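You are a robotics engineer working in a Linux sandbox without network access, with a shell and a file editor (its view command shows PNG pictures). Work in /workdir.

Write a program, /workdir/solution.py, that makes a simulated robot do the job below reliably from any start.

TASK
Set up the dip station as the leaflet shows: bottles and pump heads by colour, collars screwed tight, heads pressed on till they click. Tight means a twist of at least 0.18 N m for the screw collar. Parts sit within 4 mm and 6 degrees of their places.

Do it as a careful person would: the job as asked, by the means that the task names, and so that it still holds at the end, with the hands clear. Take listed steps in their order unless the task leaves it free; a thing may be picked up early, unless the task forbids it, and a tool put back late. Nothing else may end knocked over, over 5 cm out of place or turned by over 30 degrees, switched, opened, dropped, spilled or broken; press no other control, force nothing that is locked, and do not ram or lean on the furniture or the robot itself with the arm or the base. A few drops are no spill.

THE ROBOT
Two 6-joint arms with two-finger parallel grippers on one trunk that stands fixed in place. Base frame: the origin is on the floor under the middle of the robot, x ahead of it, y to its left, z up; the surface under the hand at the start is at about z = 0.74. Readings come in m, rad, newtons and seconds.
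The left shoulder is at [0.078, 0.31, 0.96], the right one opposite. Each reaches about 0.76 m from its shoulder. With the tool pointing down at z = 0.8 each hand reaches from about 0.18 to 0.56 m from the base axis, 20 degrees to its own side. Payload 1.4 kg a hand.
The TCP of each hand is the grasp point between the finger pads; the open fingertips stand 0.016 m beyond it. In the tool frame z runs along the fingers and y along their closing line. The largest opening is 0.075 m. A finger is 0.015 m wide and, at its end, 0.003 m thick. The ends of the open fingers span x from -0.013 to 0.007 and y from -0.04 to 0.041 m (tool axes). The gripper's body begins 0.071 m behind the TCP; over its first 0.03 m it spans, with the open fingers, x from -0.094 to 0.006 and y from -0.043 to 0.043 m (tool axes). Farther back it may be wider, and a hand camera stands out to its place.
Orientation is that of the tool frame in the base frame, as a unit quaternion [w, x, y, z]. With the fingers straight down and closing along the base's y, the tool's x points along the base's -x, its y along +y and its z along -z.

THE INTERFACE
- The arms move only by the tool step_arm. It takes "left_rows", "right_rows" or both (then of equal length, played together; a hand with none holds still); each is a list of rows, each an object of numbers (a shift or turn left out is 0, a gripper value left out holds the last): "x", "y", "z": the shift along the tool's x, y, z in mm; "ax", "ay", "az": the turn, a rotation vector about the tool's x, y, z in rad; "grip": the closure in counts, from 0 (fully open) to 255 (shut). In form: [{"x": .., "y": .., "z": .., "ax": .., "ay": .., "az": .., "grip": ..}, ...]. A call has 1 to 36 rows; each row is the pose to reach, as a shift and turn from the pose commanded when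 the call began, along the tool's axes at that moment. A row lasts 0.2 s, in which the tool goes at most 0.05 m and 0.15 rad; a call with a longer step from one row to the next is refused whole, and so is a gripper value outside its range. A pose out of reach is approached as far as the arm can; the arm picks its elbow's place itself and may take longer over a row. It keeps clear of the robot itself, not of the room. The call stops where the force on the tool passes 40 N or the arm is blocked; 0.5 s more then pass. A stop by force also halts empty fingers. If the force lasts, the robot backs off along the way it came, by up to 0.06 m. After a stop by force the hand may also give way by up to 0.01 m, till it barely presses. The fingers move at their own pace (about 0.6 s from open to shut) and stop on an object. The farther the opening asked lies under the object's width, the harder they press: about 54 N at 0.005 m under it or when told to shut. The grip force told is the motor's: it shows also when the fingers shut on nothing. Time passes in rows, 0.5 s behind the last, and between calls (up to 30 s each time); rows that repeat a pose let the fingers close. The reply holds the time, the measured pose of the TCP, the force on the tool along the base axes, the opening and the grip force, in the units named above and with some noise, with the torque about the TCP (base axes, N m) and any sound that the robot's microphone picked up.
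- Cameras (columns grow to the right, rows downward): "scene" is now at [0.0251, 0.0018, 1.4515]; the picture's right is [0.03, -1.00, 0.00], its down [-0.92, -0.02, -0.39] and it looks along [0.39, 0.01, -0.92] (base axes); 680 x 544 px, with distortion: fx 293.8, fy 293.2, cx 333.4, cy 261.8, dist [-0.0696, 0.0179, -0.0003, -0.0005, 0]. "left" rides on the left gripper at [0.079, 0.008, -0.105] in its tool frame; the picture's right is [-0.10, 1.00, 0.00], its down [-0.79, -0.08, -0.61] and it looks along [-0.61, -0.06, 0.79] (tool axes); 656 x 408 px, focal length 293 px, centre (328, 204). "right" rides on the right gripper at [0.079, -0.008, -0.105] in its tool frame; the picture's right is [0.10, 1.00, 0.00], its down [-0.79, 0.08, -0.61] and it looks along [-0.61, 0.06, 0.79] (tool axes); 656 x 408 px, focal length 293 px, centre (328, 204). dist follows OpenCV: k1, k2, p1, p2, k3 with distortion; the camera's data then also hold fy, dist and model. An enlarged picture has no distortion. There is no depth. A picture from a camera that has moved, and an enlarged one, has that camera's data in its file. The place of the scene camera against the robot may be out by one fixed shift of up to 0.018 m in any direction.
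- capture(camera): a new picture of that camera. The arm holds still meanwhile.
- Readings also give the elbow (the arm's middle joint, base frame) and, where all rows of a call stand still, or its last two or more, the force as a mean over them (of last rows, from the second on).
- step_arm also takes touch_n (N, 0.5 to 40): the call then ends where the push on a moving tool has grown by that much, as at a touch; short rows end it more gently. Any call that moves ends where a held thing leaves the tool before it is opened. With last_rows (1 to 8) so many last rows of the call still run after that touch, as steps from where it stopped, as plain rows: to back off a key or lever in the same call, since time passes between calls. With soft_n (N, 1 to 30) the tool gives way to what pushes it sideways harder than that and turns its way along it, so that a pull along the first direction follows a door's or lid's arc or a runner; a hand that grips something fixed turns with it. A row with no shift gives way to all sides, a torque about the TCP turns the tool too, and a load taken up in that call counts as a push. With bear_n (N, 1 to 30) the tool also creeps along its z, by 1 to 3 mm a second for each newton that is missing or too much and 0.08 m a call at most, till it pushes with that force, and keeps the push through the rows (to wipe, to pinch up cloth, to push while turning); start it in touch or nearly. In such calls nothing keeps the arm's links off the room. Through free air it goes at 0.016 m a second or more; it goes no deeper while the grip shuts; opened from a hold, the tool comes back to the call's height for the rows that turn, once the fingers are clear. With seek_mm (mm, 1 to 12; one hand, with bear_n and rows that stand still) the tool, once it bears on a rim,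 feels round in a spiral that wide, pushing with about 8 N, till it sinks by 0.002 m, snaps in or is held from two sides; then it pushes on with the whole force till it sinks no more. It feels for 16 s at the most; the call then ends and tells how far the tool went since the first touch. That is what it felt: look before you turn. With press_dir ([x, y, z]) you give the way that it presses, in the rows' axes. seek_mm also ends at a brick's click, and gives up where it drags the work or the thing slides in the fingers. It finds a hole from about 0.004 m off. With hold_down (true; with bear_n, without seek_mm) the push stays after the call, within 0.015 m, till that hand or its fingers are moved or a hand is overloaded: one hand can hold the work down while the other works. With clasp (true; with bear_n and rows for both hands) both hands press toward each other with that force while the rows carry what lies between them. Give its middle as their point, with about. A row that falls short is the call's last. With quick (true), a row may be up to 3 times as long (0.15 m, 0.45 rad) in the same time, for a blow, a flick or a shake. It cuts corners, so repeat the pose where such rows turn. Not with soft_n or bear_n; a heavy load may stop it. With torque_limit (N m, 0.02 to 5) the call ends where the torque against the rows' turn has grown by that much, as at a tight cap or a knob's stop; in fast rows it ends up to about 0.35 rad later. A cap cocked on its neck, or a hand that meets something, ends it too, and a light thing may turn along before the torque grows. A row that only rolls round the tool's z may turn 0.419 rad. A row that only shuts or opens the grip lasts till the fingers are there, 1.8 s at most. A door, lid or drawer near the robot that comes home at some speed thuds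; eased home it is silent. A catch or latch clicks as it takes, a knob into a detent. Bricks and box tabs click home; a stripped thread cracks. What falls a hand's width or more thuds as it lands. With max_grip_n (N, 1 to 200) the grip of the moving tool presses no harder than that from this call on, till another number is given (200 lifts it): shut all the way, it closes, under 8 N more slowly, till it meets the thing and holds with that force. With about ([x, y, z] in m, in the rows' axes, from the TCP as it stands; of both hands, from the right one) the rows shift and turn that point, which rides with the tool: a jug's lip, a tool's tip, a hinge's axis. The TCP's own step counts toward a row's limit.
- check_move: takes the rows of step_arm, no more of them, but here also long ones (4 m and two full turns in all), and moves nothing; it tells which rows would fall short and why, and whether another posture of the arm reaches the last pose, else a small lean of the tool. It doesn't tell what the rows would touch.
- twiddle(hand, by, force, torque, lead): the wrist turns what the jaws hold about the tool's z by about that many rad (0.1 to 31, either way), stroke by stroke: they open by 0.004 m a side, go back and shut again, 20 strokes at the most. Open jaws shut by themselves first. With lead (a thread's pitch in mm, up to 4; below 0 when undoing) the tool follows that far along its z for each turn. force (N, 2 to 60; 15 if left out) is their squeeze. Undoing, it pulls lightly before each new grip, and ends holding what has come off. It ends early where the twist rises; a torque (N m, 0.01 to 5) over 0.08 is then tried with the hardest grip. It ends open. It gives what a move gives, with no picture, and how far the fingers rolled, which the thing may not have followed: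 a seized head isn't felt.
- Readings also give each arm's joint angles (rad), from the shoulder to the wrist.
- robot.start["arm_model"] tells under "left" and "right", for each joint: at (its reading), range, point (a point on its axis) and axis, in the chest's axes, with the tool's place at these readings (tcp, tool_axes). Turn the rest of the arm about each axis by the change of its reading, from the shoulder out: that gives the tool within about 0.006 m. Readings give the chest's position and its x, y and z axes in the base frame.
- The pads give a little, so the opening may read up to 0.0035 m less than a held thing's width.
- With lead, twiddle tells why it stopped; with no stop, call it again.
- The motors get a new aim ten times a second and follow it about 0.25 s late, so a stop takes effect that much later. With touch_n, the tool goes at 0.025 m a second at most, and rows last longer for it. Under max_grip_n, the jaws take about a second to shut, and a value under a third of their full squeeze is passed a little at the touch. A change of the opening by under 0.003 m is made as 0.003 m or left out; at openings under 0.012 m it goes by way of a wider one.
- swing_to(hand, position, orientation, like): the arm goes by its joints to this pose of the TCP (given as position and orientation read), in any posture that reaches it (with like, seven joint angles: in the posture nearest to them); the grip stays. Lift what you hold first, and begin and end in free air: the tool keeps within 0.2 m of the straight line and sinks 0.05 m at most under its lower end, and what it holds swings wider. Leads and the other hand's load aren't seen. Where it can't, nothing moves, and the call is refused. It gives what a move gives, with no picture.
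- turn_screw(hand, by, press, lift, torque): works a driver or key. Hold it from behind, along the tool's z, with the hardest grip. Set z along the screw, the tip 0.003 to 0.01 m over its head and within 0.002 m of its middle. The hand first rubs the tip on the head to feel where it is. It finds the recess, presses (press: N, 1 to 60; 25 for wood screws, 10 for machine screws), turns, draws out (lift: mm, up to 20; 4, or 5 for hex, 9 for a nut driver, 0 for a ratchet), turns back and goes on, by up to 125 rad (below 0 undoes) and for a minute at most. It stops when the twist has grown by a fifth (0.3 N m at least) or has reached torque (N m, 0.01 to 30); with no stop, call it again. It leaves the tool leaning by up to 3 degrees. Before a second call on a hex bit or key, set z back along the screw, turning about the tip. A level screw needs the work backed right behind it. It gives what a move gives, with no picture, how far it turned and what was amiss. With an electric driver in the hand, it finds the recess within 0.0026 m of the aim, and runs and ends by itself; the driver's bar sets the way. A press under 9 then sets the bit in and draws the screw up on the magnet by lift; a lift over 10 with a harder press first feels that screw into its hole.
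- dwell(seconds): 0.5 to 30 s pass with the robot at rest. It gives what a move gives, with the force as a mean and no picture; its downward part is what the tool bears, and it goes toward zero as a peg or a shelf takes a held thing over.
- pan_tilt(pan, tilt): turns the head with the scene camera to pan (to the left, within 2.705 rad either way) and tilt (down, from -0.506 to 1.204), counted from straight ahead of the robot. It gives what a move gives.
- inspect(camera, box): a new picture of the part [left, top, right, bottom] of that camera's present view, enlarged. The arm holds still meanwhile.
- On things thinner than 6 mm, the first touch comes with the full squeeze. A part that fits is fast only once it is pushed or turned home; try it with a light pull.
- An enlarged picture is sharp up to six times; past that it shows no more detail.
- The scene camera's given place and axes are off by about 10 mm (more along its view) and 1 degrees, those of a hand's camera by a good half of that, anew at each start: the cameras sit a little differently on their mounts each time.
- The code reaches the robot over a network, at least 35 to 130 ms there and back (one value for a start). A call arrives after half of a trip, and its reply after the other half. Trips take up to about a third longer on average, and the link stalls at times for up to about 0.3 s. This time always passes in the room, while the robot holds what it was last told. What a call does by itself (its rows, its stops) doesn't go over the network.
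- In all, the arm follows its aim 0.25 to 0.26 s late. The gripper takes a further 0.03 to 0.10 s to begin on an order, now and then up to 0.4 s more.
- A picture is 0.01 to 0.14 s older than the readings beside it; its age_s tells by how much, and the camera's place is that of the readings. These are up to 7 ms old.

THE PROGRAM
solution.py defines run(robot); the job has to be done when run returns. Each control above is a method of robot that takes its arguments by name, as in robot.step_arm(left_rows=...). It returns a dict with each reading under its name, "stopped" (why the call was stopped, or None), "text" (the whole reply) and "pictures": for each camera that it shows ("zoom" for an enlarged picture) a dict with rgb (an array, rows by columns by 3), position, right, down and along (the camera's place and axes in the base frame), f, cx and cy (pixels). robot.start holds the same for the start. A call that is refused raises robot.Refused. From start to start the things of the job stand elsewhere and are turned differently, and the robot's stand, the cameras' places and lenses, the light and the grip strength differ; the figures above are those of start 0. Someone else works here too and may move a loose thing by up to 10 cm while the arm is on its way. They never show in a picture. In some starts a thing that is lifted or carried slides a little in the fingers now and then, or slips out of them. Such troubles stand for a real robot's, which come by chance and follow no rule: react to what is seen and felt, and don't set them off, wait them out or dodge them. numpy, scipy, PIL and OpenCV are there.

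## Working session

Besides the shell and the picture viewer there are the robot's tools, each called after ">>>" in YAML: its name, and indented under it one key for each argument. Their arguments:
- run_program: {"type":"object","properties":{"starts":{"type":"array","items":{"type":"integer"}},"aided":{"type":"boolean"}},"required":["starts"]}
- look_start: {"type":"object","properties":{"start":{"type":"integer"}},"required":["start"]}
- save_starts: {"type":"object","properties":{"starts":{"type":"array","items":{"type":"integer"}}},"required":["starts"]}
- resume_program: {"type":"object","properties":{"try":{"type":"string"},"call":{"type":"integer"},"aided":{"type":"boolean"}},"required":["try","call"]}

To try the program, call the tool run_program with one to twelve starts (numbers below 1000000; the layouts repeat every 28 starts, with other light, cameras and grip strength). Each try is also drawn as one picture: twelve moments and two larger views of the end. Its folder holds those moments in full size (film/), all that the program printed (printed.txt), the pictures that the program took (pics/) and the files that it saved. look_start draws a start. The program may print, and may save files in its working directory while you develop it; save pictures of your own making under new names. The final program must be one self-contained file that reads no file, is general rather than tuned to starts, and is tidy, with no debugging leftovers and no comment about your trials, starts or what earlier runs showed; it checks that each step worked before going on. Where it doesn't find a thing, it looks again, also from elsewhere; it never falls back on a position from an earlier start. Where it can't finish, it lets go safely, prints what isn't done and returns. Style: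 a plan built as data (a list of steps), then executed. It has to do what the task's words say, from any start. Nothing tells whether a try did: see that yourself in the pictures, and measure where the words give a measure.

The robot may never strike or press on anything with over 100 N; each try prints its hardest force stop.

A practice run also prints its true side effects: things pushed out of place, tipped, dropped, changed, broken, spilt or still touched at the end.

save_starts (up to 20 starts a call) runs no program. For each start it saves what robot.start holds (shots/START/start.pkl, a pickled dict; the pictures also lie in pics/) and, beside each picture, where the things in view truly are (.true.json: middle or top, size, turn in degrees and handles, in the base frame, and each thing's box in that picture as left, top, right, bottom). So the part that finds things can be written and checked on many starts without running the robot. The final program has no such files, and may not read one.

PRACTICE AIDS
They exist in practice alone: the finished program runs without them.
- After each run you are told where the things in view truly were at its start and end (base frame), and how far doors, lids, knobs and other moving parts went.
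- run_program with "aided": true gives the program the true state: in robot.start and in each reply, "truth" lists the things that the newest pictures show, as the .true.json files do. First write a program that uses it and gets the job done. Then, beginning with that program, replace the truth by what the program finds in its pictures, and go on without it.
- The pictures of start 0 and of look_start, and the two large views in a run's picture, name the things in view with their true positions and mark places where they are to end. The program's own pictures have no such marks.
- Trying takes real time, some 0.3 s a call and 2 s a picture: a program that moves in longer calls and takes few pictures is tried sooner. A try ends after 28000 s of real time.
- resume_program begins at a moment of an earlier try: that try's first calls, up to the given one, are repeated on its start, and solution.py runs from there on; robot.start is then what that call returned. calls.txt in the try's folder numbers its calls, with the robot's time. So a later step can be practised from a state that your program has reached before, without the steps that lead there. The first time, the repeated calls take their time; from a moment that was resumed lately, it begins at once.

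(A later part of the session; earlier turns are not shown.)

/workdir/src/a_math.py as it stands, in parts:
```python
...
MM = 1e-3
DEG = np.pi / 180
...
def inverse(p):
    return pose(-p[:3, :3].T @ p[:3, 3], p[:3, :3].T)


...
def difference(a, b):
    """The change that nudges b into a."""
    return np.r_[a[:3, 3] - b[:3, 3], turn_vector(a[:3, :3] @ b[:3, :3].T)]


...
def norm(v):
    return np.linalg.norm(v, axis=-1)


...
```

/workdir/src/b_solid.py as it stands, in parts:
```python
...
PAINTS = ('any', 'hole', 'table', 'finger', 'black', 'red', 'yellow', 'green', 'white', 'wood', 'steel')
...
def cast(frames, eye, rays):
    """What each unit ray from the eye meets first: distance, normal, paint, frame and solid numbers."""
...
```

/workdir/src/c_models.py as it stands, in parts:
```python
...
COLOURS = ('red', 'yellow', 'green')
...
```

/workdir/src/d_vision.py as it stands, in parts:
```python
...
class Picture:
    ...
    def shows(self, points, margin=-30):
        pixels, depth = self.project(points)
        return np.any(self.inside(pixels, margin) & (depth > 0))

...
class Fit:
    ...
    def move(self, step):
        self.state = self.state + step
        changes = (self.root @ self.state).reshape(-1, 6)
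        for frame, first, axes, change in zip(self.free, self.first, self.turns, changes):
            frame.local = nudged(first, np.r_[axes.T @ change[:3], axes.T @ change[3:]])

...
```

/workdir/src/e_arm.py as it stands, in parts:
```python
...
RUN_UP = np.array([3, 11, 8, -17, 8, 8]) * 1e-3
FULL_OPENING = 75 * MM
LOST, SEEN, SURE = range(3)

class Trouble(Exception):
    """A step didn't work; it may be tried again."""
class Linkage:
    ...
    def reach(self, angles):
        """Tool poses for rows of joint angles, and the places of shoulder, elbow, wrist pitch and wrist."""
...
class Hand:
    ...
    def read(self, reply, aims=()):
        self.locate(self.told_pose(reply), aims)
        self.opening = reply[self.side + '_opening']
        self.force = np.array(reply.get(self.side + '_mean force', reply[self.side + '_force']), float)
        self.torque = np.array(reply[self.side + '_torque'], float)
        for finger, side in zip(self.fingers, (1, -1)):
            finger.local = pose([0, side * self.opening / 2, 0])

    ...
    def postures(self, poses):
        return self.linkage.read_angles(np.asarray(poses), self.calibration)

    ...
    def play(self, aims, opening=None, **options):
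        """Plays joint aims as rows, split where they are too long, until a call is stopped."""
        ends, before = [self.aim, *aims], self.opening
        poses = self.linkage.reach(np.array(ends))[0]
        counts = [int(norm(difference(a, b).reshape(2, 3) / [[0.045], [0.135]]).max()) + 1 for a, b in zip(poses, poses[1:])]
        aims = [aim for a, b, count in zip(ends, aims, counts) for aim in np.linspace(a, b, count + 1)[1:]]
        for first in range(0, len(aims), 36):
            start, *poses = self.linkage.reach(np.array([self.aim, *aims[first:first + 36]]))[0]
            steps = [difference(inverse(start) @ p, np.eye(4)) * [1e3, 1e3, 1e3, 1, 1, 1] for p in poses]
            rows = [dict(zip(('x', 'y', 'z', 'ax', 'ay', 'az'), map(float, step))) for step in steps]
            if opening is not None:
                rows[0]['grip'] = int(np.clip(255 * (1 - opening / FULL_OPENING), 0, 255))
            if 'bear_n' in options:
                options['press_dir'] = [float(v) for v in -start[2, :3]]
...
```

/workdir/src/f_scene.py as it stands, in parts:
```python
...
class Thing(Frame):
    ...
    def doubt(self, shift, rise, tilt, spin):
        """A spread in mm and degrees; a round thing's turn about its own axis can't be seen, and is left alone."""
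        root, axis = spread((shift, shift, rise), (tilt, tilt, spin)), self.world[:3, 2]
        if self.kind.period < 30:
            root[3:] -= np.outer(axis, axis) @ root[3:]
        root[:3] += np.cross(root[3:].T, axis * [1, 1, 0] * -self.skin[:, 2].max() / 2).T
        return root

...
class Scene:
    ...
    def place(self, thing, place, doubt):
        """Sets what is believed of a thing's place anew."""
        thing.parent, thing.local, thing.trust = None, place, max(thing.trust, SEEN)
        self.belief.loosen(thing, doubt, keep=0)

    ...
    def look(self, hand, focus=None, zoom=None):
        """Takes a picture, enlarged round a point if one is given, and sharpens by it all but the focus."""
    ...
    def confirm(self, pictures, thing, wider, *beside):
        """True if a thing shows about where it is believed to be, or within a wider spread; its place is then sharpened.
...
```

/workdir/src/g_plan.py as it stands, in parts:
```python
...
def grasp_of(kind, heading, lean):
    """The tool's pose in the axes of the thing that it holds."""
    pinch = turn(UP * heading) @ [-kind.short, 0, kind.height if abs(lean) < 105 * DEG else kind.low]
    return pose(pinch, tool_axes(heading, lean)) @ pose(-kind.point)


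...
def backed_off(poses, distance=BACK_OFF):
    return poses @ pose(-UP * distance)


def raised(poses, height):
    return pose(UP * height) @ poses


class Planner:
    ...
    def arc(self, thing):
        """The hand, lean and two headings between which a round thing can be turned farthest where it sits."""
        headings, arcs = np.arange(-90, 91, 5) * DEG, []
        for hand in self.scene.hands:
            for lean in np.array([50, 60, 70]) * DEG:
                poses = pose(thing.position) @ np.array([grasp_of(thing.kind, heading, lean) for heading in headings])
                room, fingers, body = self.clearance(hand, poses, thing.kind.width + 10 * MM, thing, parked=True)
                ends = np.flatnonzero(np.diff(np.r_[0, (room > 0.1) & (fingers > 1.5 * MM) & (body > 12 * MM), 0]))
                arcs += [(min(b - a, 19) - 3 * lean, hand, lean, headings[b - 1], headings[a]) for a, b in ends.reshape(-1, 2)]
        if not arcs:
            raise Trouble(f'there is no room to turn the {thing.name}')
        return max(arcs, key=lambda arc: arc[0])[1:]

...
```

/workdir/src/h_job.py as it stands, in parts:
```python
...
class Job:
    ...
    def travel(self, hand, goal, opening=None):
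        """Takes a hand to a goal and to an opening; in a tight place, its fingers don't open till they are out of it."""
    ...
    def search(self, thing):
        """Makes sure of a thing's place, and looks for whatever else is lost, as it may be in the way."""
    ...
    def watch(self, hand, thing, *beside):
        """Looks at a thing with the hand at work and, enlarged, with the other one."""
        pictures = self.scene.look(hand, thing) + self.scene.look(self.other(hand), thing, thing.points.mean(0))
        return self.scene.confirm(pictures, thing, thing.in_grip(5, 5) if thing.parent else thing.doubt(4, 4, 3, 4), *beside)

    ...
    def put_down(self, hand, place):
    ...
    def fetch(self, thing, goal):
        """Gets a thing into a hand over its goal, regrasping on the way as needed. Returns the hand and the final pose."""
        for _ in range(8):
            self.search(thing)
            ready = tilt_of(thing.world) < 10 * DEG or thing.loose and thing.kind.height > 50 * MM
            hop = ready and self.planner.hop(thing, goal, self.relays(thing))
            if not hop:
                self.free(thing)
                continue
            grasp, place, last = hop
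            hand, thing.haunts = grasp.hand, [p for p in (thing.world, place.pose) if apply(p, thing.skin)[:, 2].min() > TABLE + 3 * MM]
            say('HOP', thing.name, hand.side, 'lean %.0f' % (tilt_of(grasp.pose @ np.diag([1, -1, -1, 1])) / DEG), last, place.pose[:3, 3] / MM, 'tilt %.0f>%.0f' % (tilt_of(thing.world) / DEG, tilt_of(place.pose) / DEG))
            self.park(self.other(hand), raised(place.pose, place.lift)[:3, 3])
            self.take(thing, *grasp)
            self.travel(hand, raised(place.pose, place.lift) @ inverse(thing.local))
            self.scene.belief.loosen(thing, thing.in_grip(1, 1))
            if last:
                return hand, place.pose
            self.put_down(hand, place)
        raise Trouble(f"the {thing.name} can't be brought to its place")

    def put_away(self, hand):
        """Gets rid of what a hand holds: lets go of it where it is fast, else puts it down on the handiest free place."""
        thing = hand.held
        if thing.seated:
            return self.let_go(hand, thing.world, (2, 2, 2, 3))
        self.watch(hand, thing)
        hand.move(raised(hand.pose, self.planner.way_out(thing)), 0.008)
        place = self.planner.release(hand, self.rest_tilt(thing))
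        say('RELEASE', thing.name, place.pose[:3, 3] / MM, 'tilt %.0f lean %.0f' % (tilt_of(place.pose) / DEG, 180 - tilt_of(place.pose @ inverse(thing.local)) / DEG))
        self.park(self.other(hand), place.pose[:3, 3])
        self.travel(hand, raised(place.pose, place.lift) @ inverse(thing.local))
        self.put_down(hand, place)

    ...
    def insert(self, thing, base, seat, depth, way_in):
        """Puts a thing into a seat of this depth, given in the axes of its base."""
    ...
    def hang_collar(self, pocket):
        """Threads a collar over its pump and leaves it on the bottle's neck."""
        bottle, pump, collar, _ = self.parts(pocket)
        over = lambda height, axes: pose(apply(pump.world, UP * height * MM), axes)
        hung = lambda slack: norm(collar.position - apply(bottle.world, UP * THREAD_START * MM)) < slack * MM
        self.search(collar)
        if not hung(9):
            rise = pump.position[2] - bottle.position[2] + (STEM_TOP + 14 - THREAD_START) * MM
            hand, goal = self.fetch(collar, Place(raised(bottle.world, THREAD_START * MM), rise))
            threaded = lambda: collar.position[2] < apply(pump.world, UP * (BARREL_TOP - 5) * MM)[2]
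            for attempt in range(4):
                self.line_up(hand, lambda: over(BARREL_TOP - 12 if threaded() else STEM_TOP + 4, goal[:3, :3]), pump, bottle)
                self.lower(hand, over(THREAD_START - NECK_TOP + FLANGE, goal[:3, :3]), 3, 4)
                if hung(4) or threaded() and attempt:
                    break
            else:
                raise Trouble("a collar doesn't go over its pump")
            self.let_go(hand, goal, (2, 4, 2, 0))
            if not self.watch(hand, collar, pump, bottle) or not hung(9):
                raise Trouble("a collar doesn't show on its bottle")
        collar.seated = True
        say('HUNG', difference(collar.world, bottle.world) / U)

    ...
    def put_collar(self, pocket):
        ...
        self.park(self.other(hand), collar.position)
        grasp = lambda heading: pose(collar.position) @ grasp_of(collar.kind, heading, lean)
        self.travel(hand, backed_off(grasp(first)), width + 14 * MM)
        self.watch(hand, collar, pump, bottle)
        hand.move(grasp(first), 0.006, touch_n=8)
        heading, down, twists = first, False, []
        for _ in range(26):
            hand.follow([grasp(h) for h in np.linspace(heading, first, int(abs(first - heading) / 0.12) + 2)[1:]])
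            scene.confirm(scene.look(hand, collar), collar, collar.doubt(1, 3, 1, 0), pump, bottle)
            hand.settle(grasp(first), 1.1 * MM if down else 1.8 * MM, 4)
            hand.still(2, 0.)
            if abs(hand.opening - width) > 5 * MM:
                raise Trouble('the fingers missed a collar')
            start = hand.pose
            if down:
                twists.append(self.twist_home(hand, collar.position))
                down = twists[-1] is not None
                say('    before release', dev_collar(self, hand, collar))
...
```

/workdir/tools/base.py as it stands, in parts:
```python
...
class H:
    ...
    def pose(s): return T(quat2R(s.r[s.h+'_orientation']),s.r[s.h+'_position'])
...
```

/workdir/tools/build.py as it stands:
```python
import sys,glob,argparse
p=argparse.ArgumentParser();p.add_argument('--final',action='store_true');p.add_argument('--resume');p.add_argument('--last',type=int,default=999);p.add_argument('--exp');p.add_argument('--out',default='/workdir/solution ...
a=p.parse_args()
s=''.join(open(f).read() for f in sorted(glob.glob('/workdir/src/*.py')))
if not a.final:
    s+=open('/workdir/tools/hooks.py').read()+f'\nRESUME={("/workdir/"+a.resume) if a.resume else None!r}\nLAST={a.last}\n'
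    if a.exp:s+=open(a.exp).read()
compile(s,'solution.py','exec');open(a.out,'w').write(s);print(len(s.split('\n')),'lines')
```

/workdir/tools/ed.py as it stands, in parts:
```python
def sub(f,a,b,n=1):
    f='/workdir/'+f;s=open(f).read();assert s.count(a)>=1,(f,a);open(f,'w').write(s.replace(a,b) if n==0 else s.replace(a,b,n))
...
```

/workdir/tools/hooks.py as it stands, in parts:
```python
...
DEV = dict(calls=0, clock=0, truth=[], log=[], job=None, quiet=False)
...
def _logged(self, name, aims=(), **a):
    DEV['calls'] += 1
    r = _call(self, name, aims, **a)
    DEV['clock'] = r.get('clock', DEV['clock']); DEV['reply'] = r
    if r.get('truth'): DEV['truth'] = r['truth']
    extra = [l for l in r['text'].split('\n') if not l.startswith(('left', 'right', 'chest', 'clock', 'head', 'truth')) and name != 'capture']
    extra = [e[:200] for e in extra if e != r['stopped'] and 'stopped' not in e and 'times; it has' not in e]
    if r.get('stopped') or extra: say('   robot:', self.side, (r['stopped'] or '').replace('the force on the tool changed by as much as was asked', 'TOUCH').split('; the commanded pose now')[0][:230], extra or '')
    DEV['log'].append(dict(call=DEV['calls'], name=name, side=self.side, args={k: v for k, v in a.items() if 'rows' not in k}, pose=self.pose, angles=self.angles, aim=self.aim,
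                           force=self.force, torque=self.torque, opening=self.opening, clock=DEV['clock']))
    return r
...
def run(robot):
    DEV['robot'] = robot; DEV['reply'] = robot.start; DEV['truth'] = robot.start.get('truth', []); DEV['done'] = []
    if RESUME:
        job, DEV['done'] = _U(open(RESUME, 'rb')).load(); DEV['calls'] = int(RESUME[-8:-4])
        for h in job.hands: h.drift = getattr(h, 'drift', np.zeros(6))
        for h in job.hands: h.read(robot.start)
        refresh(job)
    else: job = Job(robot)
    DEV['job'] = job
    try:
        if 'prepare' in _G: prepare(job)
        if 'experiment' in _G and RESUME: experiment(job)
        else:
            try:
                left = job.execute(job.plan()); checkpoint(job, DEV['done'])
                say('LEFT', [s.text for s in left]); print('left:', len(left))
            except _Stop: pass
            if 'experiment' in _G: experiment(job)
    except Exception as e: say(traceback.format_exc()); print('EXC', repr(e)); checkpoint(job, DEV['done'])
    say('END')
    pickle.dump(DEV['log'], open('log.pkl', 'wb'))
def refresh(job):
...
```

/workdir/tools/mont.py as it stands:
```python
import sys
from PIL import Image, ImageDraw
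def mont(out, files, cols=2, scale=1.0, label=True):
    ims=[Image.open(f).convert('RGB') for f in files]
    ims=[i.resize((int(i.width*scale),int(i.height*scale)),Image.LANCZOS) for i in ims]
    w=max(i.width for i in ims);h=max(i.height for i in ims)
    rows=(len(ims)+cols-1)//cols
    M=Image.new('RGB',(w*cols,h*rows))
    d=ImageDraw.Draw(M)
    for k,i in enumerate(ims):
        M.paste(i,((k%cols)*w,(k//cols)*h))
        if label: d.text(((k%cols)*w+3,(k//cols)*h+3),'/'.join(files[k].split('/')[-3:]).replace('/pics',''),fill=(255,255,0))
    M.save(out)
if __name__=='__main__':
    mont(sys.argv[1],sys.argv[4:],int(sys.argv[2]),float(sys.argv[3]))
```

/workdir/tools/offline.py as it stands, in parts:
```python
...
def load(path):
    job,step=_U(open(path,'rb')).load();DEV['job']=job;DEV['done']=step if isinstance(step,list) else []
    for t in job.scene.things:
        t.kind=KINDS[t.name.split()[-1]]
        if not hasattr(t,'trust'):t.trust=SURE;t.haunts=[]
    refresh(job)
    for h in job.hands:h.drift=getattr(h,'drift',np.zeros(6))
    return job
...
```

```bash
cd /workdir; ls runs/053_start69 | grep -E "ov_0(79|88|89|90)"; python tools/mont.py view/m.jpg 2 0.55 runs/053_start69/ov_0797_l.jpg runs/053_start69/ov_0890_r.jpg runs/053_start69/ov_0894_r.jpg runs/053_start69/ov_0908_l.jpg; cat src/d_vision.py
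```

```text
ov_0793_l.jpg
ov_0793_r.jpg
ov_0795_r.jpg
ov_0797_l.jpg
ov_0881_l.jpg
ov_0881_r.jpg
ov_0886_l.jpg
ov_0886_r.jpg
ov_0888_l.jpg
ov_0890_r.jpg
ov_0894_r.jpg
ov_0899_r.jpg
ov_0902_l.jpg
ov_0902_r.jpg
ov_0908_l.jpg
ov_0908_r.jpg


# ---------------------------------------------------------------- pictures

class Picture:
    """A camera picture that rides on a frame whose axes are right, down and along."""

    def __init__(self, data, frame, gripper, tint):
        self.frame, self.gripper, self.tint = frame, gripper, tint
        self.f, self.centre = data['f'], np.array([data['cx'], data['cy']]) - 0.5
        self.raw = np.asarray(data['rgb'])
        self.size = np.array(self.raw.shape[1::-1])
        self.rgb = cv2.GaussianBlur(self.raw.astype(np.float32), (0, 0), 0.8)
        self.slopes = [cv2.Scharr(self.rgb, cv2.CV_32F, *d, scale=1 / 32) for d in ((1, 0), (0, 1))]

    def project(self, points):
        local = apply(inverse(self.frame.world), points)
        return local[..., :2] * self.f / np.maximum(local[..., 2:], 1e-3) + self.centre, local[..., 2]

    def rays(self, pixels):
        local = np.hstack([(pixels - self.centre) / self.f, np.ones((len(pixels), 1))])
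        return unit(local) @ self.frame.world[:3, :3].T

    def inside(self, pixels, margin=2):
        return np.all((pixels >= margin) & (pixels <= self.size - 1 - margin), -1)

    def shows(self, points, margin=-30):
        pixels, depth = self.project(points)
        return np.any(self.inside(pixels, margin) & (depth > 0))

    def covered(self, frames):
        """A mask of the pixels that these frames' solids cover."""
        mask = np.zeros(self.raw.shape[:2], np.uint8)
        for frame in frames:
            for solid in frame.solids:
                pixels, depth = self.project(apply(frame.world, solid.points))
                if np.sum(depth > 0.005) > 2:
                    cv2.fillConvexPoly(mask, cv2.convexHull(pixels[depth > 0.005].round().astype(np.int32)), 1)
        return mask


def sample(image, pixels):
    pixels = np.asarray(pixels, np.float32)
    flat = pixels.reshape(-1, 2)
    rows = -(-len(flat) // 1024)
    padded = np.resize(flat, (rows, 1024, 2))
    values = cv2.remap(image, padded, None, cv2.INTER_LINEAR, borderMode=cv2.BORDER_REPLICATE)
    return values.reshape(rows * 1024, -1)[:len(flat)].reshape(*pixels.shape[:-1], -1)


def shade(rgb):
    """Redness, blueness and brightness, all as logarithms."""
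    r, g, b = np.moveaxis(np.log(rgb + 10.), -1, 0)
    return np.stack([r - g, b - g, (r + g + b) / 3], -1)


def likeness(shades, paint):
    """How well each shade suits its paint, from 0 to 1."""
    off = np.maximum(np.maximum(SHADE_LOW[paint] - shades, shades - SHADE_HIGH[paint]), 0) / SHADE_SLACK[paint]
    return np.exp(-0.5 * np.sum(off ** 2, -1))


def outline(picture, frames, wanted, spacing=4.):
    """Points on the wanted frames' visible edges, with their picture normals and the paint on both sides."""
    eye = picture.frame.position
    frames = frames + picture.gripper
    found = [(np.zeros((0, 3)), np.zeros((0, 2)), np.zeros(0, int), np.zeros(0, int))]
    for i, frame in enumerate(frames):
        pieces = [j for j, solid in enumerate(frame.solids) if not solid.mute]
        if frame not in wanted or not pieces:
            continue
        world = frame.world
        edges = np.vstack([frame.solids[j].edges for j in pieces])
        piece = np.concatenate([np.full(len(frame.solids[j].edges), j) for j in pieces])
        sight = apply(inverse(world), eye) - edges[:, :3]
        left, right = np.sum(edges[:, 6:9] * sight, 1) > 0, np.sum(edges[:, 9:] * sight, 1) > 0
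        sharp = np.sum(edges[:, 6:9] * edges[:, 9:], 1) < np.cos(40 * DEG)
        keep = (left != right) | (sharp & left & right)
        a, b, piece = apply(world, edges[keep, :3]), apply(world, edges[keep, 3:6]), piece[keep]
        (pa, da), (pb, db) = picture.project(a), picture.project(b)
        length = np.where((da > 0.015) & (db > 0.015), np.minimum(norm(pb - pa), 900), 0)
        total = np.cumsum(length)
        marks = np.arange(spacing / 2, total[-1] if len(total) else 0, spacing)
        k = np.searchsorted(total, marks)
        share = np.clip((marks - total[k]) / np.maximum(length[k], 1e-9) + 1, 0, 1)
        tangent = unit(pb - pa)[k]
        found.append((a[k] + (b - a)[k] * share[:, None], tangent[:, ::-1] * [1, -1], np.full(len(k), i), piece[k]))
    points, normals, owner, piece = (np.concatenate(part) for part in zip(*found))
    pixels, _ = picture.project(points)
    keep = picture.inside(pixels, 3)
    points, normals, owner, piece, pixels = points[keep], normals[keep], owner[keep], piece[keep], pixels[keep]
    if not len(points):
        return None
    rays = picture.rays(np.vstack([pixels + side * normals for side in (-0.7, 0.7, -3, 3)]))
    distance, normal, paint, hit_owner, hit_piece = (
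        v.reshape(4, len(points), *v.shape[1:]) for v in cast(frames, eye, rays))
    own = (hit_owner[:2] == owner) & (hit_piece[:2] == piece)
    reach = norm(points - eye)
    step = 1.5 * MM + 5 * reach / picture.f
    unhidden = np.all(own | (distance[:2] > reach - step), 0)
    differs = (paint[0] != paint[1]) | (np.sum(normal[0] * normal[1], 1) < 0.8) | \
        (np.abs(np.minimum(distance[0], 9) - np.minimum(distance[1], 9)) > 3 * step)
    finger = PAINTS.index('finger')
    own_paint = np.where(own[0], paint[0], paint[1])
    clear = np.where(own_paint == finger, paint[0] != paint[1], ~np.any((paint == finger) & (distance < reach - 8 * MM), 0))
    keep = own.any(0) & unhidden & differs & clear
    sides = np.where(paint[:2] == paint[2:], paint[:2], 0).T
    if not keep.any():
        return None
    solid = (100 * owner + piece)[keep]
    return dict(points=points[keep], pixels=pixels[keep], normals=normals[keep], sides=sides[keep], piece=piece[keep],
                owner=np.array(frames)[owner[keep]], plain=(paint[0] == paint[1])[keep], trust=np.bincount(solid)[solid] ** -.5)


def edge_candidates(picture, edge, reach, count=4):
    """For each outline point, the likeliest real edges along its normal: offsets in pixels and weights."""
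    offsets = np.arange(-reach - 3, reach + 4.)
    normals = edge['normals'][:, None]
    tangents = normals[..., ::-1] * [1, -1]
    line = edge['pixels'][:, None] + offsets[:, None] * normals
    lines = np.stack([line + k * tangents for k in (-1.3, 0, 1.3)])
    gx, gy, rgb = (sample(image, lines).mean(0) for image in (*picture.slopes, picture.rgb))
    across = norm(gx * normals[..., :1] + gy * normals[..., 1:])
    along = norm(gx * tangents[..., :1] + gy * tangents[..., 1:])
    before, here, after = across[:, 2:-4], across[:, 3:-3], across[:, 4:-2]
    shades = shade(rgb) - picture.tint
    suits = likeness(shades[:, 1:-5], edge['sides'][:, :1]) * likeness(shades[:, 5:-1], edge['sides'][:, 1:])
    suits = np.maximum(suits, likeness(shades[:, :-6], edge['sides'][:, :1]) * likeness(shades[:, 6:], edge['sides'][:, 1:]))
    floor = (1.2 + 0.02 * rgb[:, 3:-3].mean(-1)) * np.where(edge['plain'], 1, 1.8)[:, None]
    weight = here ** 2 / (here ** 2 + floor ** 2) * (here ** 2 / (here ** 2 + along[:, 3:-3] ** 2 + 1e-6)) ** 6
    weight *= (0.03 + 0.97 * suits) * ((here >= before) & (here > after)) * picture.inside(line[:, 3:-3])
    fine = offsets[3:-3] + 0.5 * (before - after) / np.minimum(before - 2 * here + after, -1e-6)
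    best = np.argsort(-weight, 1)[:, :count]
    weight = np.take_along_axis(weight, best, 1)
    return np.where(weight > 0, np.take_along_axis(fine, best, 1), 0), weight


def edge_jacobian(picture, edge, free):
    """How far each outline point moves along its normal when the free frames are nudged."""
    axes = picture.frame.world[:3, :3]
    local = apply(inverse(picture.frame.world), edge['points'])
    flat = edge['normals'] * picture.f / local[:, 2:]
    pull = np.c_[flat, -np.sum(flat * local[:, :2], 1) / local[:, 2]] @ axes.T
    jacobian = np.zeros((len(pull), 6 * len(free)))
    for k, frame in enumerate(free):
        carried = np.zeros(len(pull))
        for owner in set(edge['owner']):
            carried[edge['owner'] == owner] = frame in owner.chain()
        carried -= frame in picture.frame.chain()
        jacobian[:, 6 * k:6 * k + 6] = carried[:, None] * np.c_[pull, np.cross(edge['points'] - frame.position, pull)]
    return jacobian


def spread(shift, angle):
    """Square root of a pose's covariance, from mm and degrees (one number or one for each axis)."""
    return np.diag(np.r_[np.ones(3) * shift * MM, np.ones(3) * angle * DEG])


class Fit:
    """Moves the free frames, within the root of their covariance, till the wanted edges lie on those in the pictures."""

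    STRAY = 0.15

    def __init__(self, pictures, frames, wanted, free, root):
        self.pictures, self.frames, self.wanted, self.free, self.root = pictures, frames, wanted, free, root
        self.first = [frame.local for frame in free]
        self.turns = [np.eye(3) if f.parent is None else f.parent.world[:3, :3] for f in free]
        self.state = np.zeros(len(root))
        self.random = np.random.default_rng(0)
        if not self.measure(3):
            return
        reach = int(min(3 * np.percentile(norm(self.jacobian), 80), 50))
        for width in [w for w in (reach, reach // 2, reach // 4) if w > 4] + [4, 3]:
            if not self.measure(width):
                break
            step = self.explore(width) if width > 4 else np.zeros_like(self.state)
            self.move(self.settle(step, (2., 1.4, 1., 1., .9, .9)) if width > 3 else self.finish())

    def measure(self, width):
        parts = []
        for picture in self.pictures:
            edge = outline(picture, self.frames, self.wanted)
            if edge:
                parts.append((edge_jacobian(picture, edge, self.free) @ self.root,
                              *edge_candidates(picture, edge, width), edge['owner'], edge['trust']))
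        self.owner, self.agreement, self.covariance = [], np.zeros(0), np.eye(len(self.state))
        if parts:
            self.jacobian, self.offsets, self.weights, self.owner, self.trust = (np.concatenate(part) for part in zip(*parts))
        return bool(parts)

    def explore(self, width):
        """The best of many random steps, drawn ever more narrowly."""
        pick = self.random.permutation(len(self.offsets))[:500]
        jacobian, grid = self.jacobian[pick], np.arange(-width - 6, width + 6.5, 0.5)
        size = len(self.state)
        normal = jacobian.T @ jacobian / len(pick)
        best = np.zeros((1, size))
        for blur, scatter, count in ((max(width / 6, 1.5), width * .7, 2500), (max(width / 10, 1.3), width / 4, 1500),
                                     (1.2, width / 9, 1000)):
            table = np.log(self.STRAY + np.max(self.weights[pick, :, None] * np.exp(
                -0.5 * ((grid - self.offsets[pick, :, None]) / blur) ** 2), 1))
            root = np.linalg.cholesky(np.linalg.inv(np.eye(size) * (width / scatter) ** 2 / 3 + normal / scatter ** 2))
            steps = np.vstack([best, best[self.random.integers(len(best), size=count)] +
                               self.random.normal(size=(count, size)) @ root.T])
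            cells = np.clip(((steps @ jacobian.T - grid[0]) * 2 + .5).astype(int), 0, len(grid) - 1)
            score = table[np.arange(len(pick)), cells].sum(1) * 0.4 - 0.5 * np.sum((steps + self.state) ** 2, 1)
            best = steps[np.argsort(-score)[:12]]
        settled = [self.settle(step, (2., 1.4, 1., 1.)) for step in [*best[:6], np.zeros(size)]]
        return max(settled, key=self.merit)

    def merit(self, step):
        misses = self.offsets - (self.jacobian @ step)[:, None]
        match = np.max(self.weights * np.exp(-0.5 * misses ** 2), 1)
        return 0.4 * np.log(self.STRAY + match).sum() - 0.5 * np.sum((step + self.state) ** 2)

    def solve(self, step, blur, trust=1.):
        """The step that best meets the edges near those of the given step, and its information matrix."""
        near = self.weights * np.exp(-0.5 * ((self.offsets - (self.jacobian @ step)[:, None]) / blur) ** 2)
        share = near * np.reshape(trust, (-1, 1)) / (near.sum(1, keepdims=True) + self.STRAY) / blur ** 2
        normal = (self.jacobian.T * share.sum(1)) @ self.jacobian + np.eye(len(step))
        return np.linalg.solve(normal, self.jacobian.T @ np.sum(share * self.offsets, 1) - self.state), normal

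    def settle(self, step, blurs):
        for blur in blurs:
            step, _ = self.solve(step, blur)
        return step

    def finish(self):
        """The last step, in which the points of one solid count for less: gloss and shadow shift whole edges."""
        step = self.settle(np.zeros_like(self.state), (.9,) * 3)
        self.agreement = np.max((self.weights > 0.15) * (np.abs(self.offsets - (self.jacobian @ step)[:, None]) < 1.4), 1)
        step, normal = self.solve(step, .9, self.trust)
        self.covariance = np.linalg.inv(normal)
        return step

    def move(self, step):
        self.state = self.state + step
        changes = (self.root @ self.state).reshape(-1, 6)
        for frame, first, axes, change in zip(self.free, self.first, self.turns, changes):
            frame.local = nudged(first, np.r_[axes.T @ change[:3], axes.T @ change[3:]])

    def undo(self):
        for frame, first in zip(self.free, self.first):
            frame.local = first

    def support(self, frame=None):
        """The share of the outline (of one frame, or of all) that was found, and how many points that is."""
        found = self.agreement[[frame in (None, owner) for owner in self.owner]]
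        return found.sum() / max(len(found), 1), int(found.sum())

    def weakest(self):
        """The share of the outline that was found, counted for the level shift of the last frame that it backs least."""
        if not len(self.owner):
            return 0.
        pull = np.linalg.solve(self.root.T, self.jacobian.T)[-6:-4] * MM
        found, whole = (pull * self.agreement) @ pull.T, pull @ pull.T
        return np.linalg.eigvals(np.linalg.solve(whole + 1e-3 * np.eye(2), found)).real.min()


def paint_match(picture, frames, thing):
    """How well the colours suit a thing where it should show, how well the table beside it, and how much of it shows."""
    pixels, depth = picture.project(apply(thing.world, thing.skin))
    low, high = pixels[depth > 0.005].min(0, initial=1e4), pixels[depth > 0.005].max(0, initial=-1e4)
    grid = np.random.default_rng(0).random((900, 2)) * (high - low + 16) + low - 8
    eye, rays = picture.frame.position, picture.rays(grid)
    whole = np.sum(cast([thing], eye, rays)[3] == 0)
    _, _, paint, owner, _ = cast([thing] + [f for f in frames + picture.gripper if f is not thing], eye, rays)
    shades = shade(sample(picture.rgb, grid)) - picture.tint
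    suits, table = likeness(shades, paint), likeness(shades, PAINTS.index('table'))
    shows, beside = (owner == 0) & picture.inside(grid), (paint == PAINTS.index('table')) & picture.inside(grid)
    if not shows.any():
        return 0., 0., 0.
    return min(suits[shows].mean(), 2 * (1 - table[shows].mean())), table[beside].sum() / (beside.sum() + 5), shows.sum() / whole


def paint_marks(picture, solids, place):
    """Points on a thing at this place with the paint that shows there, and points just beside it with paint -1."""
    model, eye = Frame('', solids, place), picture.frame.position
    corners = apply(place, np.vstack([solid.points for solid in solids]))
    sight = unit(corners.mean(0) - eye)
    right = unit(np.cross(sight, UP + 0.01))
    across = np.array([right, np.cross(sight, right)])
    flat = (corners - corners.mean(0)) @ across.T
    step = np.sqrt(np.prod(np.ptp(flat, axis=0)) / 160)
    grid = np.stack(np.meshgrid(*(np.arange(low - 2.5 * step, high + 2.5 * step, step)
                                  for low, high in zip(flat.min(0), flat.max(0)))), -1)
    rays = unit(corners.mean(0) + grid.reshape(-1, 2) @ across - eye)
    distance, _, paint, owner, _ = cast([model], eye, rays)
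    gap, nearest = distance_transform_edt((owner < 0).reshape(grid.shape[:2]), return_indices=True)
    distance = distance[np.ravel_multi_index(nearest, grid.shape[:2]).ravel()]
    keep = np.where(owner < 0, np.abs(gap.ravel() - 2) < 0.5, paint != PAINTS.index('hole'))
    return (eye + rays * distance[:, None] - place[:3, 3])[keep], np.where(owner < 0, -1, paint)[keep]


def scan(picture, solids, rests, known, centre, span, count=3):
    """The likeliest poses, by colour, of a thing that lies in one of these rests within a span round a centre."""
    cell, level, border = 4 * MM, 8 * MM, 64
    shades = shade(picture.rgb) - picture.tint
    open_view = 1 - picture.covered(known + picture.gripper)
    table = likeness(shades, PAINTS.index('table'))
    contrast = {paint: likeness(shades, paint) - table for paint in {s.paint for s in solids if s.paint in TELLING}}
    contrast[-1] = -np.max(list(contrast.values()), 0)
    contrast = {paint: (image * open_view).astype(np.float32) for paint, image in contrast.items()}
    sx, sy = (np.asarray(span) / cell).astype(int)
    cells = np.stack(np.meshgrid(np.arange(-sx - border, sx + border + 1), np.arange(-sy - border, sy + border + 1),
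                                 [0], indexing='ij'), -1)[:, :, 0] * cell + centre
    layers, scores = {}, []
    for rest in rests:
        marks, paints = paint_marks(picture, solids, shifted(rest, centre))
        score = np.zeros((2 * sx + 1, 2 * sy + 1), np.float32)
        for mark, paint in zip(marks + rest[:3, 3], paints):
            if paint in contrast:
                key = paint, round(mark[2] / level)
                if key not in layers:
                    pixels, depth = picture.project(cells + UP * key[1] * level)
                    layers[key] = sample(contrast[paint], pixels)[..., 0] * picture.inside(pixels) * (depth > 0)
                i, j = np.clip(np.round(mark[:2] / cell).astype(int) + border, 0, 2 * border)
                weight = 0.3 / np.sum(paints < 0) if paint < 0 else 0.7 / np.sum(paints >= 0)
                score += weight * layers[key][i:i + 2 * sx + 1, j:j + 2 * sy + 1]
        scores.append(score)
    scores, found = np.array(scores), []
    for _ in range(count):
        k, i, j = np.unravel_index(scores.argmax(), scores.shape)
        if scores[k, i, j] < 0.25:
            break
        found.append(shifted(rests[k], cells[i + border, j + border]))
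        scores[k, max(i - 5, 0):i + 6, max(j - 5, 0):j + 6] = 0
    return found


def surface(solids, count=200):
    """Points spread over the outside of some solids, with their normals and paints."""
    model = Frame('', [solid for solid in solids if solid.paint in TELLING])
    corners, random, hits = np.vstack([solid.points for solid in solids]), np.random.default_rng(0), []
    centre, radius = corners.mean(0), norm(corners - corners.mean(0)).max()
    for eye in centre + unit(random.normal(size=(100, 3))):
        rays = unit(centre + random.uniform(-radius, radius, (500, 3)) - eye)
        distance, normal, paint, owner, _ = cast([model], eye, rays)
        hits.append(np.c_[eye + rays * np.minimum(distance, 9)[:, None], normal, paint][owner == 0])
    hits = np.vstack(hits)
    apart, chosen = np.full(len(hits), np.inf), []
    for _ in range(count):
        chosen.append(apart.argmax())
        apart = np.minimum(apart, norm(hits[:, :3] - hits[chosen[-1], :3]))
    return hits[chosen, :3], hits[chosen, 3:6], hits[chosen, 6].astype(int)


class Trace:
    """A picture that is kept while its camera moves on, and the paint in it that the known frames don't explain.
    White doesn't count within a broad patch, as of the leaflet or a wall."""

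    def __init__(self, picture, frames):
        self.picture = picture = copy(picture)
        picture.frame, *picture.gripper = (Frame('', f.solids, f.world) for f in (picture.frame, *picture.gripper))
        shades = shade(picture.rgb[::2, ::2]) - picture.tint
        pixels = np.stack(np.meshgrid(*(np.arange(0., size, 2) for size in picture.size)), -1).reshape(-1, 2)
        distance, _, expected = (v.reshape(*shades.shape[:2], -1).squeeze()
                                 for v in cast(frames + picture.gripper, picture.frame.position, picture.rays(pixels))[:3])
        likes = np.array([likeness(shades, paint) for paint in range(len(PAINTS))], np.float32)
        likes[PAINTS.index('any')] = 0.8
        near = [cv2.dilate((expected == paint).astype(np.uint8), np.ones((3, 3))) for paint in range(len(PAINTS))]
        self.distance, self.gains = distance, likes - np.maximum(np.max(likes * near, 0), 0.3)
        table, window = PAINTS.index('table'), np.ones([int(0.085 * picture.f) | 1] * 2)
        strange = np.isin(expected, [PAINTS.index('any'), table]) & (likes[table] < 0.5)
        broad = cv2.dilate((cv2.blur(strange.astype(np.float32), window.shape) > 0.85).astype(np.uint8), window)
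        self.gains[PAINTS.index('white'), broad > 0] = -0.3

    def evidence(self, points, paints, normals=None):
        """For each point, from -1 to 1, how much speaks for this paint there; nothing does where it would be hidden."""
        pixels, depth = self.picture.project(points)
        columns, rows = np.moveaxis(np.clip(pixels / 2 + 0.5, 0, np.array(self.distance.shape[::-1]) - 1).astype(int), -1, 0)
        sight = self.picture.frame.position - points
        reach = norm(sight)
        shows = self.picture.inside(pixels) & (depth > 0) & (reach < self.distance[rows, columns] + 2 * MM)
        facing = 1 if normals is None else 4 * np.maximum(np.sum(normals * sight, -1), 0) / reach
        return self.gains[paints, rows, columns] * shows * facing


def guess_poses(traces, solids, rests, obstacles, spot):
    """Poses of a thing that touches a spot, turned as in one of its rests or in any way, from the likeliest by colour on."""
    (points, normals, paints), random = surface(solids), np.random.default_rng(0)
    middle = points.mean(0)
    points, axes = points - middle, np.concatenate([np.array(rests)[:, :3, :3], Rotation.random(600, random).as_matrix()])
    placed = lambda used: points[:used] @ axes.swapaxes(-1, -2) + centres[..., None, :]
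    axes = np.repeat(axes[:, None], 30, 1)
    centres = spot - 0.8 * (axes @ random.choice(points, axes.shape[:2])[..., None])[..., 0]
    for kept, used, scatter in zip((240, 160, 120, 100, 90, 80, 70, 60), (50, 80, 120, *[200] * 5), np.geomspace(1, .15, 8)):
        turned = normals[:used] @ axes.swapaxes(-1, -2)
        scores = np.mean([trace.evidence(placed(used), paints[:used], turned).mean(-1) for trace in traces], 0)
        if used > 80:
            gap = gaps(obstacles, placed(40).reshape(-1, 3), 0.02).reshape(*scores.shape, -1).min(-1)
            scores -= 20 * np.maximum(-gap - MM, 0) + 10 * np.maximum(gap - 5 * MM, 0)
        order = np.argsort(-scores.max(1))[:kept]
        axes, centres = (v[order, scores[order].argmax(1), None] for v in (axes, centres))
        steps = random.normal(size=(kept, 30, 6)) * scatter * np.repeat([7 * MM, 0.07], 3) * (np.arange(30) > 0)[:, None]
        axes, centres = turn(steps[..., 3:].reshape(-1, 3)).reshape(kept, 30, 3, 3) @ axes, centres + steps[..., :3]
    return [place @ pose(-middle) for place in map(pose, centres[:, 0], axes[:, 0])]
```

View /workdir/view/m.jpg

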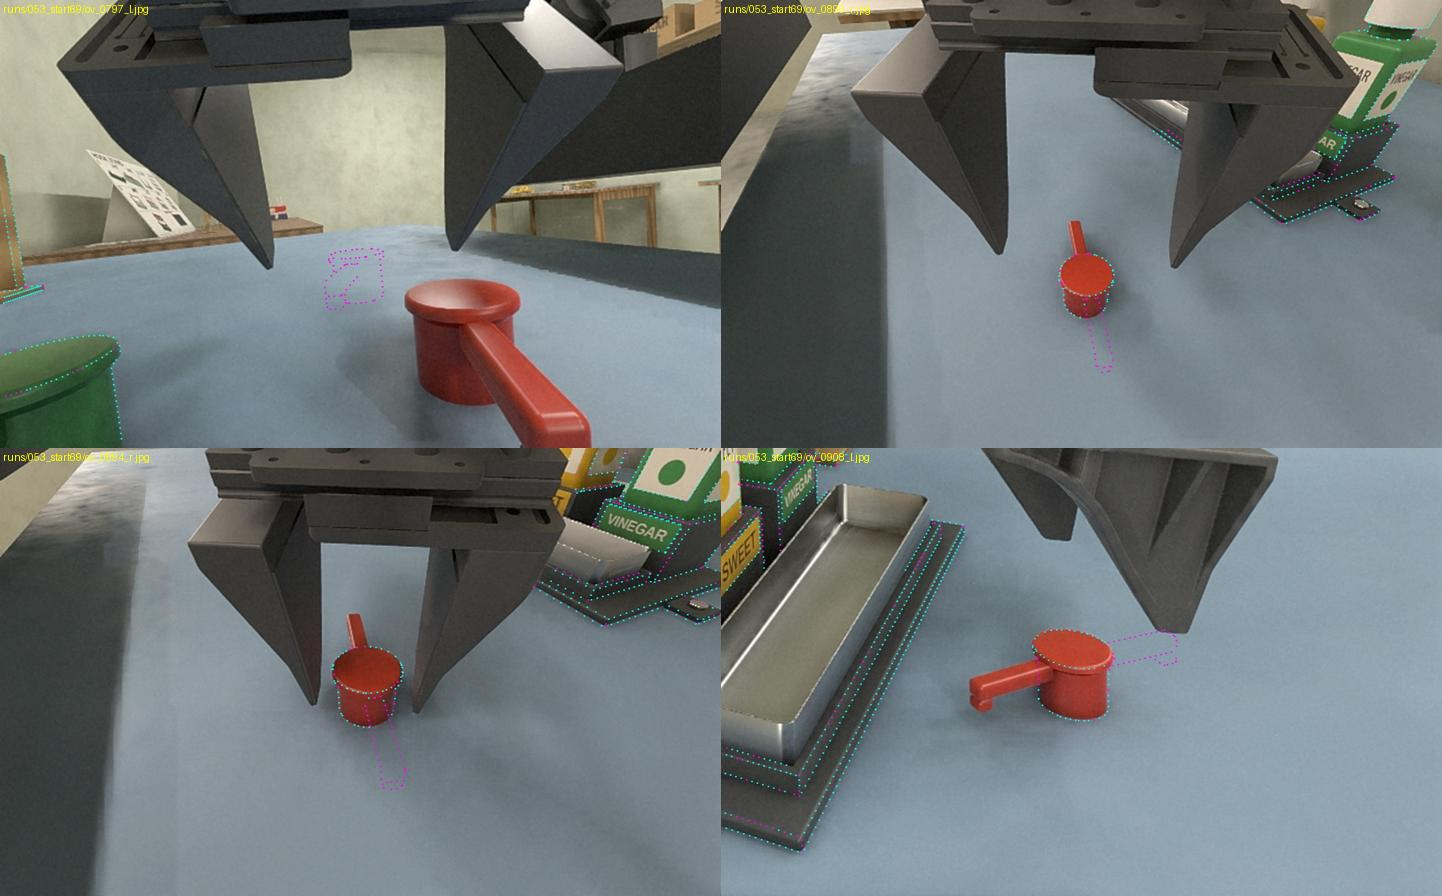

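```bash
cd /workdir; cat tools/ed.py; ls runs/053_start65 | head -5; ls runs/053_start65/pics 2>/dev/null | wc -l; ls shots | wc -l; python - <<'E' 2>&1 | tail -40
exec(open('tools/offline.py').read())
import re
for run in ['053_start65','053_start66','053_start67','053_start68','053_start69','053_start84']:
    t=open(f'runs/{run}/log.txt').read()
    c=int(re.search(r'\[(\d+) \d+s\] STEP 13',t)[1]); job=load(f'runs/{run}/ck_{c:04d}.pkl')
    for k,col in enumerate(job.scene.collars):
        hand,lean,first,last=job.planner.arc(col); last=max(last,first-100*DEG)
        hs=np.r_[first-np.array([0,5,10,15,20,30,50])*DEG,last]
        poses=pose(col.position)@np.array([grasp_of(col.kind,h,lean) for h in hs])
        print(run,k,hand.side,'lean %.0f %.0f..%.0f'%(lean/DEG,first/DEG,last/DEG),'elbow',hand.postures(poses)[:,2]/DEG,'back',hand.postures(backed_off(poses[:3]))[:,2]/DEG)
E
```

```text
def sub(f,a,b,n=1):
    f='/workdir/'+f;s=open(f).read();assert s.count(a)>=1,(f,a);open(f,'w').write(s.replace(a,b) if n==0 else s.replace(a,b,n))
def cut(f,a,b,new):
    """replace from a up to (not including) b"""
    f='/workdir/'+f;s=open(f).read();i=s.index(a);j=s.index(b,i+1) if b else len(s);open(f,'w').write(s[:i]+new+s[j:])
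calls.txt
ck_0000.pkl
ck_0006.pkl
ck_0012.pkl
ck_0032.pkl
0
14
053_start65 0 left lean 50 30..-70 elbow [34.2 42.6 49.1 54.2 58.4 64.4 69.2 40. ] back [37.3 47.1 54.6]
053_start65 1 left lean 60 20..-45 elbow [33.3 42.8 49.8 55.2 59.5 65.5 69.7 66.6] back [40.5 50.9 58.7]
053_start65 2 right lean 50 70..-30 elbow [28.9 38.1 44.9 50.1 54.3 60.1 64.4 27.3] back [33.9 44.1 51.7]
053_start66 0 left lean 50 30..-70 elbow [34.9 43.3 49.7 54.7 58.8 64.7 69.4 39.3] back [38.3 47.9 55.3]
053_start66 1 right lean 60 45..-25 elbow [71.9 73.3 74.2 74.5 74.3 72.1 60.3 29. ] back [82.7 84.5 85.6]
053_start66 2 right lean 50 75..-25 elbow [40.1 47.8 53.9 58.8 62.8 68.7 73.8 48.7] back [41.7 50.9 58.2]
053_start67 0 left lean 50 30..-70 elbow [24.3 35.6 43.4 49.3 54.1 60.9 66.8 39. ] back [27.9 40.3 49.1]
053_start67 1 left lean 60 20..-45 elbow [23.4 36.1 44.4 50.6 55.5 62.3 67.5 65.1] back [32.1 44.8 53.8]
053_start67 2 right lean 50 70..-30 elbow [38.9 46.5 52.4 57.2 61.  66.6 70.7 40. ] back [41.9 50.8 57.8]
053_start68 0 left lean 50 35..-65 elbow [27.3 38.  45.7 51.7 56.6 63.7 70.5 49.5] back [27.9 40.7 49.7]
053_start68 1 left lean 60 25..-45 elbow [23.8 37.  45.7 52.2 57.3 64.7 71.1 68.3] back [29.2 43.4 53.2]
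053_start68 2 right lean 50 70..-30 elbow [43.6 50.2 55.5 59.8 63.3 68.2 71.6 38.3] back [47.1 54.9 61.2]
053_start69 0 left lean 50 35..-65 elbow [31.  41.1 48.7 54.6 59.5 66.7 73.8 55. ] back [30.7 43.  52. ]
053_start69 1 left lean 60 25..-45 elbow [27.4 39.9 48.5 55.  60.1 67.6 74.5 72.3] back [31.  45.2 55.1]
053_start69 2 right lean 50 70..-30 elbow [51.1 56.9 61.7 65.6 68.8 73.5 76.7 47.2] back [53.6 60.6 66.4]
Traceback (most recent call last):
  File "<stdin>", line 5, in <module>
TypeError: 'NoneType' object is not subscriptable
```

```bash
cd /workdir; python - <<'E'
import sys;sys.path.insert(0,'tools')
from ed import *
sub('src/e_arm.py',"FULL_OPENING = 75 * MM\n","ELBOW_STEP = 0.07\nFULL_OPENING = 75 * MM\n")
sub('src/e_arm.py','''        """Plays joint aims as rows, split where they are too long, until a call is stopped."""
        ends, before = [self.aim, *aims], self.opening
        poses = self.linkage.reach(np.array(ends))[0]
        counts = [int(norm(difference(a, b).reshape(2, 3) / [[0.045], [0.135]]).max()) + 1 for a, b in zip(poses, poses[1:])]
''','''        """Plays joint aims as rows until a call is stopped. Rows are split where they are too long, or where they would
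        jerk the elbow, which sets the soft arm swinging."""
        ends, before = np.array([self.aim, *aims]), self.opening
        poses = self.linkage.reach(ends)[0]
        lengths = [norm(difference(a, b).reshape(2, 3) / [[0.045], [0.135]]).max() for a, b in zip(poses, poses[1:])]
        counts = np.maximum(lengths, np.abs(np.diff(ends[:, 2])) / ELBOW_STEP).astype(int) + 1
''')
sub('src/g_plan.py','''                ends = np.flatnonzero(np.diff(np.r_[0, (room > 0.1) & (fingers > 1.5 * MM) & (body > 12 * MM), 0]))
''','''                bent = hand.postures(poses)[:, 2] > 32 * DEG
                ends = np.flatnonzero(np.diff(np.r_[0, bent & (room > 0.1) & (fingers > 1.5 * MM) & (body > 12 * MM), 0]))
''')
sub('src/d_vision.py','''    """How well the colours suit a thing where it should show, how well the table beside it, and how much of it shows."""
''','''    """How well the colours suit a thing where it should show, how well the table beside it, and how much of it shows.
    Each larger coloured piece has to suit, lest a head be taken for its round part alone."""
''')
sub('src/d_vision.py','''    _, _, paint, owner, _ = cast([thing] + [f for f''','''    _, _, paint, owner, piece = cast([thing] + [f for f''')
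sub('src/d_vision.py','''    return min(suits[shows].mean(), 2 * (1 - table[shows].mean())), table[beside].sum() / (beside.sum() + 5), shows.sum() / whole
''','''    pieces = [suits[shows & (piece == k)] for k, solid in enumerate(thing.solids) if PAINTS[solid.paint] in COLOURS]
    match = min(suits[shows].mean(), 2 * (1 - table[shows].mean()), *(0.4 + part.mean() for part in pieces if len(part) > 20))
    DEV.setdefault('pieces', []).append((DEV['calls'], thing.name, suits[shows].mean(), min([part.mean() for part in pieces if len(part) > 20], default=1)))
    return match, table[beside].sum() / (beside.sum() + 5), shows.sum() / whole
''')
sub('src/h_job.py','''        self.travel(hand, raised(place.pose, place.lift) @ inverse(thing.local))
        self.put_down(hand, place)

    def recover''','''        self.travel(hand, raised(place.pose, place.lift) @ inverse(thing.local))
        self.put_down(hand, place)
        thing.trust = LOST

    def recover''')
sub('src/h_job.py','''        """Gets rid of what a hand holds: lets go of it where it is fast, else puts it down on the handiest free place."""
''','''        """Gets rid of what a hand holds: lets go of it where it is fast, else puts it down on the handiest free place, to be
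        looked at afresh."""
''')
sub('src/h_job.py','''        self.watch(hand, collar, pump, bottle)
        hand.move(grasp(first), 0.006, touch_n=8)
''','''        if not any(self.watch(hand, thing, pump) for thing in (collar, bottle, collar)):
            raise Trouble("a collar doesn't show on its bottle")
        hand.move(grasp(first), 0.006, touch_n=8)
''')
sub('src/h_job.py','''            scene.confirm(scene.look(hand, collar), collar, collar.doubt(1, 3, 1, 0), pump, bottle)
''','''            pictures = scene.look(hand, collar)
            if not (scene.confirm(pictures, collar, collar.doubt(1, 3, 1, 0), pump, bottle) or
                    scene.confirm(pictures, bottle, bottle.doubt(1, 1, 1, 1))):
                raise Trouble(f"the {bottle.name} doesn't show between the fingers")
''')
sub('src/h_job.py','''        if not any(self.watch(hand, thing, pump) for thing in (collar, bottle, collar)):
''','''        if not (self.watch(hand, collar, pump, bottle) or self.watch(hand, bottle)):
''')
sub('tools/hooks.py',"    pickle.dump(DEV['log'], open('log.pkl', 'wb'))","    pickle.dump(DEV['log'], open('log.pkl', 'wb')); pickle.dump(DEV.get('pieces'), open('pieces.pkl', 'wb'))")
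sub('tools/hooks.py',"'times; it has' not in e]","'times; it has' not in e and 'stops so far' not in e]")
E
grep -c "confirm collar False" runs/05[13]*/log.txt runs/048*/log.txt | tr '\n' ' '; python tools/build.py --exp tools/exp_sing.py
```

```text
runs/051_start37/log.txt:0 runs/051_start57/log.txt:0 runs/051_start62/log.txt:0 runs/051_start63/log.txt:0 runs/051_start64/log.txt:0 runs/053_start65/log.txt:5 runs/053_start66/log.txt:0 runs/053_start67/log.txt:0 runs/053_start68/log.txt:3 runs/053_start69/log.txt:0 runs/053_start84/log.txt:17 runs/048_start36/log.txt:0 runs/048_start37/log.txt:1 runs/048_start38/log.txt:0 runs/048_start39/log.txt:0 runs/048_start40/log.txt:0 runs/048_start41/log.txt:1 runs/048_start56/log.txt:1 runs/048_start58/log.txt:1 runs/048_start59/log.txt:1 runs/048_start61/log.txt:0 2359 lines
```

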